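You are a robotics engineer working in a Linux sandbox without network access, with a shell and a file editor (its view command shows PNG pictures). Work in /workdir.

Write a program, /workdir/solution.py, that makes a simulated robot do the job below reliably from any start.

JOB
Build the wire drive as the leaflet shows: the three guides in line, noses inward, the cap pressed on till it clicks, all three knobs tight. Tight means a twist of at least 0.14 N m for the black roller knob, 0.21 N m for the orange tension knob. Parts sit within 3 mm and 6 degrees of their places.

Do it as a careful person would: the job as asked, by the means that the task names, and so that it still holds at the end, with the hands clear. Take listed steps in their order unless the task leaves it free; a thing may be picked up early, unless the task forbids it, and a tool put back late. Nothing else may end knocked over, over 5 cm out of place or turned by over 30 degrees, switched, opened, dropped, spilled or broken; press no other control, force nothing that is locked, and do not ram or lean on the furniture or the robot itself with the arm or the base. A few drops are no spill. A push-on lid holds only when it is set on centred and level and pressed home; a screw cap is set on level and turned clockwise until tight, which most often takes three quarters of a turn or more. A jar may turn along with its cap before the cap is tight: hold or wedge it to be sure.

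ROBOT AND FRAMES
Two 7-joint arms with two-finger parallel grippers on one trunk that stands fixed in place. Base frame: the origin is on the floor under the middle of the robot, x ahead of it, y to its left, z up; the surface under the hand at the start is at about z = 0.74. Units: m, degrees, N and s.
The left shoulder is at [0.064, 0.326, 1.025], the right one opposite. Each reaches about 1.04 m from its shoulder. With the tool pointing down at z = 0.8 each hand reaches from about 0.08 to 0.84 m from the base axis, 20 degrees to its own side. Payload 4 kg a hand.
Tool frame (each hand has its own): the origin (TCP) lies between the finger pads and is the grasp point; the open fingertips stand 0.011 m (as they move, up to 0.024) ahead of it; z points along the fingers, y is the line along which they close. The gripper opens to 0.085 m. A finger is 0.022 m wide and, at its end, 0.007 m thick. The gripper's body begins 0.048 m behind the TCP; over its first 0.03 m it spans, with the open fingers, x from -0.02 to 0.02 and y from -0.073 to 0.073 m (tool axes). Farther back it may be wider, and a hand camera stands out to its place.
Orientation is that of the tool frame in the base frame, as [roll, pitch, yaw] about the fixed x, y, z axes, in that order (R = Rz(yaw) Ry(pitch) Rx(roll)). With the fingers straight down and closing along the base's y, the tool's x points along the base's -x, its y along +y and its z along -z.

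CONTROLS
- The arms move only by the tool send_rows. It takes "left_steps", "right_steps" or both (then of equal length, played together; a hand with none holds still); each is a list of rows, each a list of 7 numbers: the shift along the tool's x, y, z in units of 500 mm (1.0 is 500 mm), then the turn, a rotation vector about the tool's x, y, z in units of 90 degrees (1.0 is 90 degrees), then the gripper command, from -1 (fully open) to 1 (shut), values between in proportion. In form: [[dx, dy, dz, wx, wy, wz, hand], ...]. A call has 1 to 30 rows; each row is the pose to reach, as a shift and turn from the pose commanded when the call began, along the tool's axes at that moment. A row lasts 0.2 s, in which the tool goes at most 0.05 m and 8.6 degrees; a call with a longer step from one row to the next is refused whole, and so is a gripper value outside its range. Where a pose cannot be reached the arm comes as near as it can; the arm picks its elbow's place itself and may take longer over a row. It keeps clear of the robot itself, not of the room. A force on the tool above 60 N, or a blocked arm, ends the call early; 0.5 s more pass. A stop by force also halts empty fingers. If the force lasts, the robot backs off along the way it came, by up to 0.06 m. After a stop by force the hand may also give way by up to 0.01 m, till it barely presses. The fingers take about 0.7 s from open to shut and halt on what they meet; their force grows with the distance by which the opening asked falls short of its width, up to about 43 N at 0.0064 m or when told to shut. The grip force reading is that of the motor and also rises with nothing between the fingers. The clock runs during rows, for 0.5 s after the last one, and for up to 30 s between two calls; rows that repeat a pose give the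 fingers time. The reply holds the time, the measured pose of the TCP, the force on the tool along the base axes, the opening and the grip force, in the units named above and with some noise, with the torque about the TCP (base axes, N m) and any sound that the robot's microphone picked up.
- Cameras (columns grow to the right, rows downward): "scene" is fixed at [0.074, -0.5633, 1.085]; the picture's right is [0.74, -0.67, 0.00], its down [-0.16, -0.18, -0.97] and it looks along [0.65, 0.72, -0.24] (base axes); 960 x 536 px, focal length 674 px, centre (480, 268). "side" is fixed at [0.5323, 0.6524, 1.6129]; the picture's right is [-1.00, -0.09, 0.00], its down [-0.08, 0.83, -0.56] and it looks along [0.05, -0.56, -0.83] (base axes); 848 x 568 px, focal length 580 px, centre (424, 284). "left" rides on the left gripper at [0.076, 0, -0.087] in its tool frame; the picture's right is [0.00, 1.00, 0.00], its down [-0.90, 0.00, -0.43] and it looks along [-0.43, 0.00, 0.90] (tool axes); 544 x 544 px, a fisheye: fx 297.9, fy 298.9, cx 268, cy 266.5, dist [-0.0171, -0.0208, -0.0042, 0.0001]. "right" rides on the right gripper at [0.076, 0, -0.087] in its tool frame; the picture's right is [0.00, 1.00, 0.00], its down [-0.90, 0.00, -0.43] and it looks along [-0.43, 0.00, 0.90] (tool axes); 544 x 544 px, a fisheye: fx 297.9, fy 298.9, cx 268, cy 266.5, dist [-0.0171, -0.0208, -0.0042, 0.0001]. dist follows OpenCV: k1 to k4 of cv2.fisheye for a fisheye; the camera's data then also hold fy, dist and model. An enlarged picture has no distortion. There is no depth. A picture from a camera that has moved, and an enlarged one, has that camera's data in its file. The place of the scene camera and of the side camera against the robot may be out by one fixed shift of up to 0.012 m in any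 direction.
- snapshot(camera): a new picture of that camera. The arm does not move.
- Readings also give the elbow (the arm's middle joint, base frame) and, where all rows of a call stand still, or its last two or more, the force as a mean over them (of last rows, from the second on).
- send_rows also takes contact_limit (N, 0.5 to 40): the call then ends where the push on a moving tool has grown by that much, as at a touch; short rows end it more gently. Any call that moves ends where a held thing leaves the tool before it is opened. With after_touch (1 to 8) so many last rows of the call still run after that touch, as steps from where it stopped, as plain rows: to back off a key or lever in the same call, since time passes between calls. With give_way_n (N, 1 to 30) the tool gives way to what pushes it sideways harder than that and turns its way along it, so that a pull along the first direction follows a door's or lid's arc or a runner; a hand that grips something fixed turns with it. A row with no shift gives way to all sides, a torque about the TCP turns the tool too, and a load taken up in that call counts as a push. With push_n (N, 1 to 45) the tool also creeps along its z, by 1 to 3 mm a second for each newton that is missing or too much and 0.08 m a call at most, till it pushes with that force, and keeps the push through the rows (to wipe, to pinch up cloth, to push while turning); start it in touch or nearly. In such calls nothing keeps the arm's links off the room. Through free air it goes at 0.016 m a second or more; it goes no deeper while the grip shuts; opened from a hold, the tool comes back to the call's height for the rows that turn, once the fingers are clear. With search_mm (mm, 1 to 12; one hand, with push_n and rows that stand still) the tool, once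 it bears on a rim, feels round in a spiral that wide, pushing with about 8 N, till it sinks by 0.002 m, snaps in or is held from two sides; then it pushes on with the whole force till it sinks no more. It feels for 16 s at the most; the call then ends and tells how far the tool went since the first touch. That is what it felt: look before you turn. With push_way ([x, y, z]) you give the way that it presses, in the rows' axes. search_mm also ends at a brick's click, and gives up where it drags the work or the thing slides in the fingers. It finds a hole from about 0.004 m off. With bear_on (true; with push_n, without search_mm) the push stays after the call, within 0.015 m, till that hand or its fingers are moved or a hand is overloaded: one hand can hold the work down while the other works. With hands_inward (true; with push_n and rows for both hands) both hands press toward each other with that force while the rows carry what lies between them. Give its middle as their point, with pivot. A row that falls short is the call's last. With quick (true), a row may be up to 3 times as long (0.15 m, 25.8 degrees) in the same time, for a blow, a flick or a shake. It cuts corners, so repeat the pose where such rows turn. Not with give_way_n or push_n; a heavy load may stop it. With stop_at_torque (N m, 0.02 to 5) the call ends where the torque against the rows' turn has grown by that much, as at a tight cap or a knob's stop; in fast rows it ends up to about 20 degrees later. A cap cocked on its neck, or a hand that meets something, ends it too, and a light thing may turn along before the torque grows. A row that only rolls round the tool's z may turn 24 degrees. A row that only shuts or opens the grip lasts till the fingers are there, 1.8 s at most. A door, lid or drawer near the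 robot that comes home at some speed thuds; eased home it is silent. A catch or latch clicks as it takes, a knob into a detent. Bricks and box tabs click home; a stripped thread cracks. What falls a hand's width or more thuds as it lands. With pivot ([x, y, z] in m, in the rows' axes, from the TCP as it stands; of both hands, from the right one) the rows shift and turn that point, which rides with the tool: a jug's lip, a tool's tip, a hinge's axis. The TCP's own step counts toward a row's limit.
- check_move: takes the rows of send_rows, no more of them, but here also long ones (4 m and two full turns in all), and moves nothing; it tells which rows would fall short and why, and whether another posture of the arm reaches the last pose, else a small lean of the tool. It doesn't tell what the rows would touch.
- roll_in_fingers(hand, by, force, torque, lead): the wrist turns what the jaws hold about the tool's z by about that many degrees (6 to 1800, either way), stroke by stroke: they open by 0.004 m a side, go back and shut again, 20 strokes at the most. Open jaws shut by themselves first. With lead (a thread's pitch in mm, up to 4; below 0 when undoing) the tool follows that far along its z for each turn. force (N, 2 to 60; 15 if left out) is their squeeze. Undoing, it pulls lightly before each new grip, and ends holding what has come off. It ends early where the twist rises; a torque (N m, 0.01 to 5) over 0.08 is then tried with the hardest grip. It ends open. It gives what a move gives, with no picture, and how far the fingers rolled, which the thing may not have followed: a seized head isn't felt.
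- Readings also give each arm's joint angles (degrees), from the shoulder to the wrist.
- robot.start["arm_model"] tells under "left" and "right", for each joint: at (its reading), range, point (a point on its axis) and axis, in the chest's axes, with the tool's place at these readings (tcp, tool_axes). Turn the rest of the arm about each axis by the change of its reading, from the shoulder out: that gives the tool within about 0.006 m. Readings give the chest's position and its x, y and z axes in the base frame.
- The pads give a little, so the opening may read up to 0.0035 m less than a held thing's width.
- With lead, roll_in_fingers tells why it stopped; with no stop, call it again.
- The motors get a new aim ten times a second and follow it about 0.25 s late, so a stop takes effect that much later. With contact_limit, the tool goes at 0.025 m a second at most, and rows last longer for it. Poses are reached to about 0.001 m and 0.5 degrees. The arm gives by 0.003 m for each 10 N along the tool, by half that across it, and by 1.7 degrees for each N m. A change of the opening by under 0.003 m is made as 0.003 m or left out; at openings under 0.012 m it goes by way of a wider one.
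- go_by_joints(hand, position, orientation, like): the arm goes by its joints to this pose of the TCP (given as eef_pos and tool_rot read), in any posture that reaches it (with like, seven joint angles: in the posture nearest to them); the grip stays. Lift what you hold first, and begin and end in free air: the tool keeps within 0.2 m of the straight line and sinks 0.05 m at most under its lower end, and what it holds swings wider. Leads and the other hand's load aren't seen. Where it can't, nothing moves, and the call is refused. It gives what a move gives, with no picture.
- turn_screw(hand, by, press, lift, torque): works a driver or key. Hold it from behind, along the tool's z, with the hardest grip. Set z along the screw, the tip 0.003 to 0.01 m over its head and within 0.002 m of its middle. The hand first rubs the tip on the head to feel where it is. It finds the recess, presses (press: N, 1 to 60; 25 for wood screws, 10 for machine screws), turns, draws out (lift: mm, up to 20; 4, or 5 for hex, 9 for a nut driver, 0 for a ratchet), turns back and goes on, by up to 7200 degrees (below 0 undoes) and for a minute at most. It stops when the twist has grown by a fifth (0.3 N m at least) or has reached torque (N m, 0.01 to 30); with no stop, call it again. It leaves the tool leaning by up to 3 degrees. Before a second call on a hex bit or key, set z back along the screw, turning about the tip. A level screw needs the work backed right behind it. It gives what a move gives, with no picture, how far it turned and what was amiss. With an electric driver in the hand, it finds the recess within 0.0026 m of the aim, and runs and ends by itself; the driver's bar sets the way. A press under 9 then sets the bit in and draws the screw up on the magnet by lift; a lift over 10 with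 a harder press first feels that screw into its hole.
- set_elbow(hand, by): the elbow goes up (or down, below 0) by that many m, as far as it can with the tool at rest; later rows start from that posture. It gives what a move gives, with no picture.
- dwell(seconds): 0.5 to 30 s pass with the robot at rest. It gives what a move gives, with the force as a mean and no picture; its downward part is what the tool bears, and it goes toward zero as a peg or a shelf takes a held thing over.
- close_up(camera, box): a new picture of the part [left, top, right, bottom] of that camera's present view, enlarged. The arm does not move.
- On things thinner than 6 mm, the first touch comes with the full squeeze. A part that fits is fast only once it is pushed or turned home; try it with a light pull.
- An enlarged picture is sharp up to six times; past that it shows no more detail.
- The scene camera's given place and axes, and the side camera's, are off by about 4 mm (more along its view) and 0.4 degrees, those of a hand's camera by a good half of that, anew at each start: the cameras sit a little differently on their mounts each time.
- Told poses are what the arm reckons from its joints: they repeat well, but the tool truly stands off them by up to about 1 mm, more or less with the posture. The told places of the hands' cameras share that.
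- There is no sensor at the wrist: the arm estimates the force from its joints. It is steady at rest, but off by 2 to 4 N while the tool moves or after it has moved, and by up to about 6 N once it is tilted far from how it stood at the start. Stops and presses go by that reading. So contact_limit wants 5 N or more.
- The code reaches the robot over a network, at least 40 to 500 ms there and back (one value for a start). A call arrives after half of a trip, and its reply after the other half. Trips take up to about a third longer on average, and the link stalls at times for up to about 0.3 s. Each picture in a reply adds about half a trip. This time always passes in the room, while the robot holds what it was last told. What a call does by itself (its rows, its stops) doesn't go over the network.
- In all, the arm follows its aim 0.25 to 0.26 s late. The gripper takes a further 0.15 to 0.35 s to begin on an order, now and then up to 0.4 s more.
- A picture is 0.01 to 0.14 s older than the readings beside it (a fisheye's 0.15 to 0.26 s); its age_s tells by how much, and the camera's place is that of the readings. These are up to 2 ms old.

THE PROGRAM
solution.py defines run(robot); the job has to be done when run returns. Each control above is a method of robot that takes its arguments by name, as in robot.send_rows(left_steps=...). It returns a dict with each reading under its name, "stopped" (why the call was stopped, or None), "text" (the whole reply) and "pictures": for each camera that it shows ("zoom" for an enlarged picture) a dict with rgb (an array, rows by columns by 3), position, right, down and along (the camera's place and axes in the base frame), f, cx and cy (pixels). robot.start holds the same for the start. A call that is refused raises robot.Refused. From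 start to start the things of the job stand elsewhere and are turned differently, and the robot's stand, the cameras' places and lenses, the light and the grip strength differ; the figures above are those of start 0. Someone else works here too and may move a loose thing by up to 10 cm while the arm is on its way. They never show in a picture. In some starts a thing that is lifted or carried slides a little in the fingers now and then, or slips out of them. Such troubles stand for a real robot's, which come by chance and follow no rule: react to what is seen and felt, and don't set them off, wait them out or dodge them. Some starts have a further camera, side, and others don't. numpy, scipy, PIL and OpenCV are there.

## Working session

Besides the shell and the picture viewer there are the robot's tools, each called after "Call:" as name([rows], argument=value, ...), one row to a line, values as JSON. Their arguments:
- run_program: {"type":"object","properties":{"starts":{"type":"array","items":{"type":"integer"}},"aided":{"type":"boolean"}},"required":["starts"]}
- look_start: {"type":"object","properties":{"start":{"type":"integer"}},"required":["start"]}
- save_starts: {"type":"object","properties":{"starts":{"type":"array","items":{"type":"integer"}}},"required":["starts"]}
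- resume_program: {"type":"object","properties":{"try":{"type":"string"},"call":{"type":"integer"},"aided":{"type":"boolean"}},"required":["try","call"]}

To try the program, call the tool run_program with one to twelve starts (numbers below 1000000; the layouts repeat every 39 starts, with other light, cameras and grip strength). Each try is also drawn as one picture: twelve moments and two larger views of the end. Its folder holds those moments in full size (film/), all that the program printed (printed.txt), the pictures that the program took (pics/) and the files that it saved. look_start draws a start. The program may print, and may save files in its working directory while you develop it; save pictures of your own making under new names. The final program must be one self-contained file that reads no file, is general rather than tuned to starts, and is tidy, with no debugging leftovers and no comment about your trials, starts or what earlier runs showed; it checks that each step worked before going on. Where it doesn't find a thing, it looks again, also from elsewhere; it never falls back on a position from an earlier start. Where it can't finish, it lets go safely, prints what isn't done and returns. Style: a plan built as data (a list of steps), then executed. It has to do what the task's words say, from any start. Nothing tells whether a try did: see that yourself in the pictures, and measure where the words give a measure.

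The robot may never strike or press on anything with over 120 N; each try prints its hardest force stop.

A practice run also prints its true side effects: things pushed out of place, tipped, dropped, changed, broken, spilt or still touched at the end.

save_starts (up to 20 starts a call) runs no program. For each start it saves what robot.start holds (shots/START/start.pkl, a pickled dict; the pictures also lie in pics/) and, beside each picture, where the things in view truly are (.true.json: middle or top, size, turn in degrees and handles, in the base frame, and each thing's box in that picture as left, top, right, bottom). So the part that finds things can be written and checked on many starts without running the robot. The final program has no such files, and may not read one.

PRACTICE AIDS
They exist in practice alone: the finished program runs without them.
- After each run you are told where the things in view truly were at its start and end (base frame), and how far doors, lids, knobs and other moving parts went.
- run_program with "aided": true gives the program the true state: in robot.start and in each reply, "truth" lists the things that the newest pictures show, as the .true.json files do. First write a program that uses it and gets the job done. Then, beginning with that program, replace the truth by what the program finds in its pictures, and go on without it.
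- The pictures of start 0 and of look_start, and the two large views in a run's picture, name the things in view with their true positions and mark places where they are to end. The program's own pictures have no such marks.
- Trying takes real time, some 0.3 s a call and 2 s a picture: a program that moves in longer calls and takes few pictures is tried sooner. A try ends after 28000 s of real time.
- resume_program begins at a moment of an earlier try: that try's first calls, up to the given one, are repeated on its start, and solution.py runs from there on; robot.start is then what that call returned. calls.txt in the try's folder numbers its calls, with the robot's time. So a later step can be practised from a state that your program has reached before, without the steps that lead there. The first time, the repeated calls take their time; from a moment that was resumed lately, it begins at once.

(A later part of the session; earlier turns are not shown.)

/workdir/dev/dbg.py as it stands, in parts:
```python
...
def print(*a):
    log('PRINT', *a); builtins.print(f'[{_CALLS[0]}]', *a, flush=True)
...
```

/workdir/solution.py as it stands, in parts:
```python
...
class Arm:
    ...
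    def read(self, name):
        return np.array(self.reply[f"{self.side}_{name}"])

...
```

```bash
cd /workdir && cat src/a_head.py src/c_parts.py
```

```text
"""Builds the wire drive of the leaflet with two arms and their hand cameras.

Lengths are in mm and angles in degrees. A pose is a 4 x 4 matrix in the robot's base frame, unless its
name says otherwise. Things are found by fitting the edges of their models to enlarged pictures.
"""
from collections import namedtuple
from contextlib import contextmanager
from copy import copy, deepcopy
from dataclasses import dataclass, replace
from functools import cached_property, lru_cache
from itertools import product

import cv2
import numpy as np
from scipy.optimize import least_squares
from scipy.spatial.transform import Rotation

# ---------------------------------------------------------------- poses


def shift(x=0.0, y=0.0, z=0.0):
    T = np.eye(4)
    T[:3, 3] = x, y, z
    return T


def turn(x=0.0, y=0.0, z=0.0):
    T = np.eye(4)
    T[:3, :3] = Rotation.from_rotvec([x, y, z], degrees=True).as_matrix()
    return T


def inv(T):
    return np.linalg.inv(T)


def apply(T, points):
    return np.asarray(points, float) @ T[:3, :3].T + T[:3, 3]


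def nudged(T, d):
    """T shifted by d[:3] and turned about its own origin by d[3:], both along the base axes."""
    N = turn(*d[3:]) @ T
    N[:3, 3] = T[:3, 3] + d[:3]
    return N


def rotvec(T):
    return Rotation.from_matrix(T[:3, :3]).as_rotvec(degrees=True)


def gap(A, B):
    """The nudge that takes A to B."""
    return np.r_[B[:3, 3] - A[:3, 3], rotvec(B @ inv(A))]


def norm(v):
    return np.linalg.norm(v, axis=-1)


def unit(v):
    return v / (norm(v)[..., None] + 1e-12)


def wrap(angle, period=360.0):
    return (angle + period / 2) % period - period / 2


def heading(T):
    return np.degrees(np.arctan2(T[1, 0], T[0, 0]))


def lean(T):
    return np.degrees(np.arccos(np.clip(T[2, 2], -1, 1)))


def level(T, z):
    """The pose stood upright at that height."""
    return shift(T[0, 3], T[1, 3], z) @ turn(z=heading(T))


def about(point, angle):
    """The turn about the upright line through the point."""
    return shift(*point) @ turn(z=angle) @ shift(*-np.array(point))


def around(T, radius, low, high):
    """The corners of a box in the frame T."""
    return apply(T, list(product((-radius, radius), (-radius, radius), (low, high))))


# ---------------------------------------------------------------- the kit

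TABLE = 740.0
PLATE = 78.0  # the top of the base's plate over the table


def base_shape():
    """The origin is on the plate's top in the middle of the wire's line; x runs with the wire."""
    base = Shape(1.6).rectangle(-94.1, 94.1, -64.1, 68.8, -1.3).rectangle(-70.1, -20.05, -62.2, -50.1, 0)
    base.solid(-75, 75, -45, 50, -PLATE, -50).solid(-95, 95, -65, 70, -50, -3).solid(-92, 92, -62, 67, -3, 0)
    base.lathe([(3, 0), (3, 12.4), (2, 13.9)]).lathe([(5, 0), (5, 18), (3.8, 19.9)], 0, -36)
    base.lathe([(8, 0), (8, 22.5), (3.9, 22.5), (3.9, 36.8), (3, 38.5)], 0, 52)
    for side in (-1, 1):
        for y in (-52.2, 56.9):
            base.ring(5.55, 0.15, side * 80, y).solid(side * 80 - 10, side * 80 + 10, y - 10, y + 10, -PLATE, -50)
        base.lathe([(5, 0), (5, 20.6), (3.8, 22.5), (3, 22.5), (3, 28), (2, 29.5)], side * 30, -20)
        base.lathe([(4, 0), (4, 29.7), (2.8, 31.5)], side * 30, 20)
        x = side * 72
        base.rectangle(x - 10.3, x + 10.3, -12.2, 12.2, 8.4).rectangle(x - 7.4, x + 7.4, -9.45, 9.45, 8.4)
        base.solid(x - 10.3, x + 10.3, -12.2, 12.2, 0, 8.4)
    return base


def end_guide_shape():
    return Shape().block(-6.75, 6.75, -8.8, 8.8, 0.3, 31.9).rod([(4, 7), (4, 17), (1.8, 26)], 16)


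def bridge_shape():
    corners = [(-42, -11), (42, -11), (42, 11), (12, 11), (12, 44), (-12, 44), (-12, 11), (-42, 11)]
    bridge = Shape().outline(corners, 0).outline(corners, 8).solid(-42, 42, -11, 11, 0, 8).solid(-12, 12, 0, 44, 0, 8)
    return bridge.bore(4.6, 8, -30, 0).bore(4.6, 8, 30, 0).bore(4.6, 8, 0, 32).block(-16.6, 16.6, -5.2, 5.2, 8, 19.7)


@dataclass(frozen=True)
class Grip:
    """Where the pads may bear on a part."""
    heading: float  # of the line of closing, in the part's frame
    width: float
    low: float  # the strip on which they bear reaches from this height
    high: float  # to this one
    x: float = 0.0
    y: float = 0.0
    axial: bool = False  # the line of closing is the part's axis instead, and the strip runs outward

    @property
    def frame(self):
        """The frame with y along the line of closing and z along the strip."""
        return shift(z=self.width / 2) @ turn(x=90) if self.axial else shift(self.x, self.y) @ turn(z=self.heading + 90)


def pinch(thickness, inner, outer):
    return Grip(0, thickness, inner, outer, axial=True)


@dataclass(eq=False)
class Kind:
    name: str
    colour: tuple  # the log of red and of blue over green
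    radius: float
    height: float
    folds: int  # it looks the same after a turn of 360 / folds degrees (0: after any turn)
    shape: Shape
    grips: list  # the best first
    spare_grips: list  # further ones, for a part that has fallen
    reversible: bool = False  # it is the same upside down

    @cached_property
    def plain(self):
        return self.shape.smoothed()

    @property
    def centre(self):
        return np.r_[self.shape.middle[:2], self.height / 2]

    @property
    def outline(self):
        """About the most that it covers of a picture, as an area."""
        return 4 * self.radius * max(self.radius, self.height)

    def righted(self, pose):
        """Of the poses in which it looks the same, the more upright."""
        return pose @ shift(z=self.height) @ turn(x=180) if self.reversible and lean(pose) > 90 else pose

    def squared(self, pose):
        """A lying round part's pose, spun a little so that some of its grips close on a level line."""
        spin = np.degrees(np.arctan2(-pose[2, 0], pose[2, 1]))
        if self.folds == 1 or abs(pose[2, 2]) > 0.5:
            return pose
        return pose @ turn(z=wrap(spin, 15) if self.folds else spin)

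    @property
    def likenesses(self):
        folds = self.folds or 36
        return [turn(z=360 * k / folds) for k in range(folds)]


BASE = base_shape()
UNDER_PLATE = Shape().solid(-95, 95, -65, 70, -PLATE, -3)  # from here nothing can be lifted straight up
PINION = Kind(
    "brass pinion", (0.3, -0.9), 14, 10, 28,
    Shape().bore(5.3, 10).star(14.3, 0, 10, 28, 1.8),
    [Grip(0, 27, 2.5, 10)], [Grip(0, 27, 0, 7.5), pinch(10, 6, 14)], reversible=True)
CENTRE_GUIDE = Kind(
    "white centre guide", (0.1, -0.2), 8, 30, 2,
    Shape().ring(3.5, 0).lathe([(7, 0), (7, 29.3)]).rod([(2, 7), (2, 10.4)], 16.3).rod([(2, -7), (2, -10.4)], 16.3),
    [Grip(90, 14, 13, 29), Grip(60, 14, 13, 29), Grip(120, 14, 13, 29), Grip(0, 14, 20.5, 29), Grip(90, 14, 23.5, 29)],
    [Grip(a, 14, *band) for a in range(0, 180, 15) for band in ((0, 12), (20.5, 29))] + [pinch(29.5, -6, 6)])
CAP = Kind(
    "yellow shaft cap", (0.2, -0.9), 9, 16, 0,
    Shape().ring(5.2, 0).ring(8.9, 11.1).lathe([(8.9, 0.7), (8.9, 14.5)]),
    [Grip(0, 18, 4, 14)], [Grip(0, 18, 0, 10), pinch(16, -6, 6)])
DRIVE_GEAR = Kind(
    "black drive gear", (0.05, -0.05), 20, 22, 40,
    Shape().bore(5.3, 22).lathe([(11, 10), (11, 21), (10, 22)]).star(20.6, 0, 10, 40, 1.6),
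    [Grip(0, 22, 12.5, 21)], [Grip(0, 40, 0, 10), pinch(10, 12, 20)])
FEED_ROLLER = Kind(
    "grooved feed roller", (0.1, -0.15), 19, 12, 0,
    Shape().ring(11.3, 11.4).bore(12, 12).lathe([(19, 0.5), (19, 11.4), (18.4, 12)]),
    [Grip(0, 38, 2.5, 11)], [Grip(0, 38, 1, 9.5), pinch(12, 12, 19)], reversible=True)
ROLLER_KNOB = Kind(
    "black roller knob", (0.05, -0.05), 13.5, 23, 8,
    Shape().bore(3.3, 23).ring(7.7, 0).lathe([(13.5, 0), (13.5, 2.2), (7.9, 2.2), (7.9, 9)]).star(13.1, 9, 23, 8, 2.3),
    [Grip(22.5, 25.5, 12, 23)], [Grip(0, 26.5, 8, 18), Grip(22.5, 26.5, 8, 18), Grip(0, 27, 0, 11)])
PRESSURE_ROLLER = Kind(
    "geared pressure roller", (0.1, -0.15), 20, 22, 40,
    Shape().bore(4.3, 21.4).ring(5, 22).lathe([(19, 10), (19, 21.4), (18.4, 22)]).star(20.7, 0, 10, 40, 1.5),
    [Grip(0, 38, 12.5, 21)], [Grip(0, 40, 0, 10), pinch(22, 8, 19)])
INLET_GUIDE = Kind(
    "blue inlet guide", (-0.4, 0.4), 13, 32, 1, end_guide_shape(),
    [Grip(90, 18, 14, 32), Grip(0, 14, 22.5, 32)], [Grip(90, 18, 0, 18), Grip(0, 14, 0, 9.5), pinch(32, -6, 6)],
    reversible=True)
OUTLET_GUIDE = replace(INLET_GUIDE, name="brass outlet guide", colour=(0.25, -0.85))
BRIDGE = Kind(
    "red pressure bridge", (0.8, -0.2), 44, 20, 1, bridge_shape(),
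    [Grip(90, 10.5, 10.5, 19), Grip(0, 36, 10.5, 19)],
    [Grip(0, 24, 0, 8, 0, 28), Grip(0, 24, 0, 8, 0, 37), Grip(90, 22, 0, 8, -30, 0), Grip(90, 22, 0, 8, 30, 0)])
TENSION_KNOB = Kind(
    "orange tension knob", (0.8, -0.6), 14.5, 34, 10,
    Shape().bore(4.3, 34).lathe([(8.8, 0), (8.8, 16)]).star(14.6, 16, 34, 10, 2.3),
    [Grip(18, 28.5, 18, 34)], [Grip(0, 28.5, 16, 28), Grip(18, 28.5, 16, 28), Grip(0, 18, 0, 13)])

NOZZLES = np.array([(x, 0, 16.3) for x in (-10, -9, -8, 8, 9, 10)])  # the centre guide's brass
NOZZLE_TOPS = np.vstack([NOZZLES + way for way in ((0, 0, 2), (0, 1.3, 1.4), (0, -1.3, 1.4))])
PITCH = 1.0  # of the knobs' threads


@dataclass(eq=False)
class Place:
    kind: Kind
    seat: np.ndarray  # in the base's frame
    entry: float  # how far over the seat the part meets its post or socket
    rest: float = 0.0  # how far over the seat it stays till it is pressed or screwed home
    tight: float = 0.0  # the twist (N m) at which a knob is tight
    covers: "Place" = None  # a part that cannot be set right any more once this one is on


ON_MOTOR = Place(PINION, shift(0, -36, 0), 20)
IN_MIDDLE = Place(CENTRE_GUIDE, shift(0, 0, 0), 14)
OVER_PINION = Place(CAP, shift(0, -36, 10), 10, 1.5)
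GEARS = [Place(DRIVE_GEAR, shift(x, -20, 0), 29.5) for x in (-30, 30)]
FEEDS = [Place(FEED_ROLLER, shift(x, -20, 10), 19.5) for x in (-30, 30)]
KNOBS = [Place(ROLLER_KNOB, shift(x, -20, 22.5), 7, 6, 0.14) for x in (-30, 30)]
PRESSERS = [Place(PRESSURE_ROLLER, shift(x, 20, 0), 31.5) for x in (-30, 30)]
AT_INLET = Place(INLET_GUIDE, shift(-72, 0, 0), 8.5)
AT_OUTLET = Place(OUTLET_GUIDE, shift(72, 0, 0) @ turn(z=180), 8.5)
OVER_PRESSERS = Place(BRIDGE, shift(0, 20, 22.5), 16, covers=IN_MIDDLE)
OVER_BRIDGE = Place(TENSION_KNOB, shift(0, 52, 30.5), 8, 6, 0.21)

PLAN = [
    ("seat", ON_MOTOR), ("seat", IN_MIDDLE),
    ("seat", OVER_PINION), ("press", OVER_PINION),
    ("seat", GEARS[0]), ("seat", GEARS[1]),
    ("seat", FEEDS[0]), ("seat", FEEDS[1]),
    ("seat", KNOBS[0]), ("screw", KNOBS[0]), ("seat", KNOBS[1]), ("screw", KNOBS[1]),
    ("seat", PRESSERS[0]), ("seat", PRESSERS[1]),
    ("seat", AT_INLET), ("seat", AT_OUTLET),
    ("seat", OVER_PRESSERS),
    ("seat", OVER_BRIDGE), ("screw", OVER_BRIDGE),
]
PLACES = [place for action, place in PLAN if action == "seat"]
KINDS = list(dict.fromkeys(place.kind for place in PLACES))
```

```bash
cd /workdir && python - <<'EOF'
import ast,re,collections,glob
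src=open('solution.py').read(); t=ast.parse(src)
names=[n.name for n in ast.walk(t) if isinstance(n,(ast.FunctionDef,ast.ClassDef))]
names+=[x.id for n in t.body if isinstance(n,ast.Assign) for tg in n.targets for x in ast.walk(tg) if isinstance(x,ast.Name)]
names+=[a.asname or a.name for n in t.body if isinstance(n,(ast.Import,ast.ImportFrom)) for a in n.names]
print('unused:',[n for n in set(names) if len(re.findall(r'\b'+n+r'\b',src))<2 and not n.startswith('__')])
print('prints:',[l.strip() for l in src.split('\n') if 'print(' in l])
print('io/sleep:',re.findall(r'\bopen\(|np\.load|imread|imwrite|pickle|sleep|truth',src))
c=collections.defaultdict(list)
for d in sorted(glob.glob('runs/048_*')):
    for l in open(d+'/printed.txt'):
        k='left the tool' if 'left the tool' in l else l.split(': ')[-1].strip()
        c[k].append(d.split('start')[1])
for k,v in c.items(): print(len(v),k,v)
EOF
cmp solution.py runs/048_start422/solution.py && echo "solution.py is the tested file"
```

```text
unused: []
prints: ['print(f"{name}: {trouble}")', 'print(f"withdrawing: {trouble}")', 'print(f"Stopped: {reason}.")', 'print(f"Not done: {\', \'.join(name for name, *_ in steps)}." if steps else "The wire drive is built.")']
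io/sleep: []
10 left the tool ['30', '30', '30', '31', '33', '33', '33', '33', '33', '34']
3 the fingers did not close on it as they should ['30', '33', '420']
12 The wire drive is built. ['30', '31', '32', '33', '34', '35', '36', '37', '38', '420', '421', '422']
5 it does not stand as it seemed to ['31', '33', '36', '421', '422']
2 it has slid in the fingers ['31', '422']
solution.py is the tested file
```

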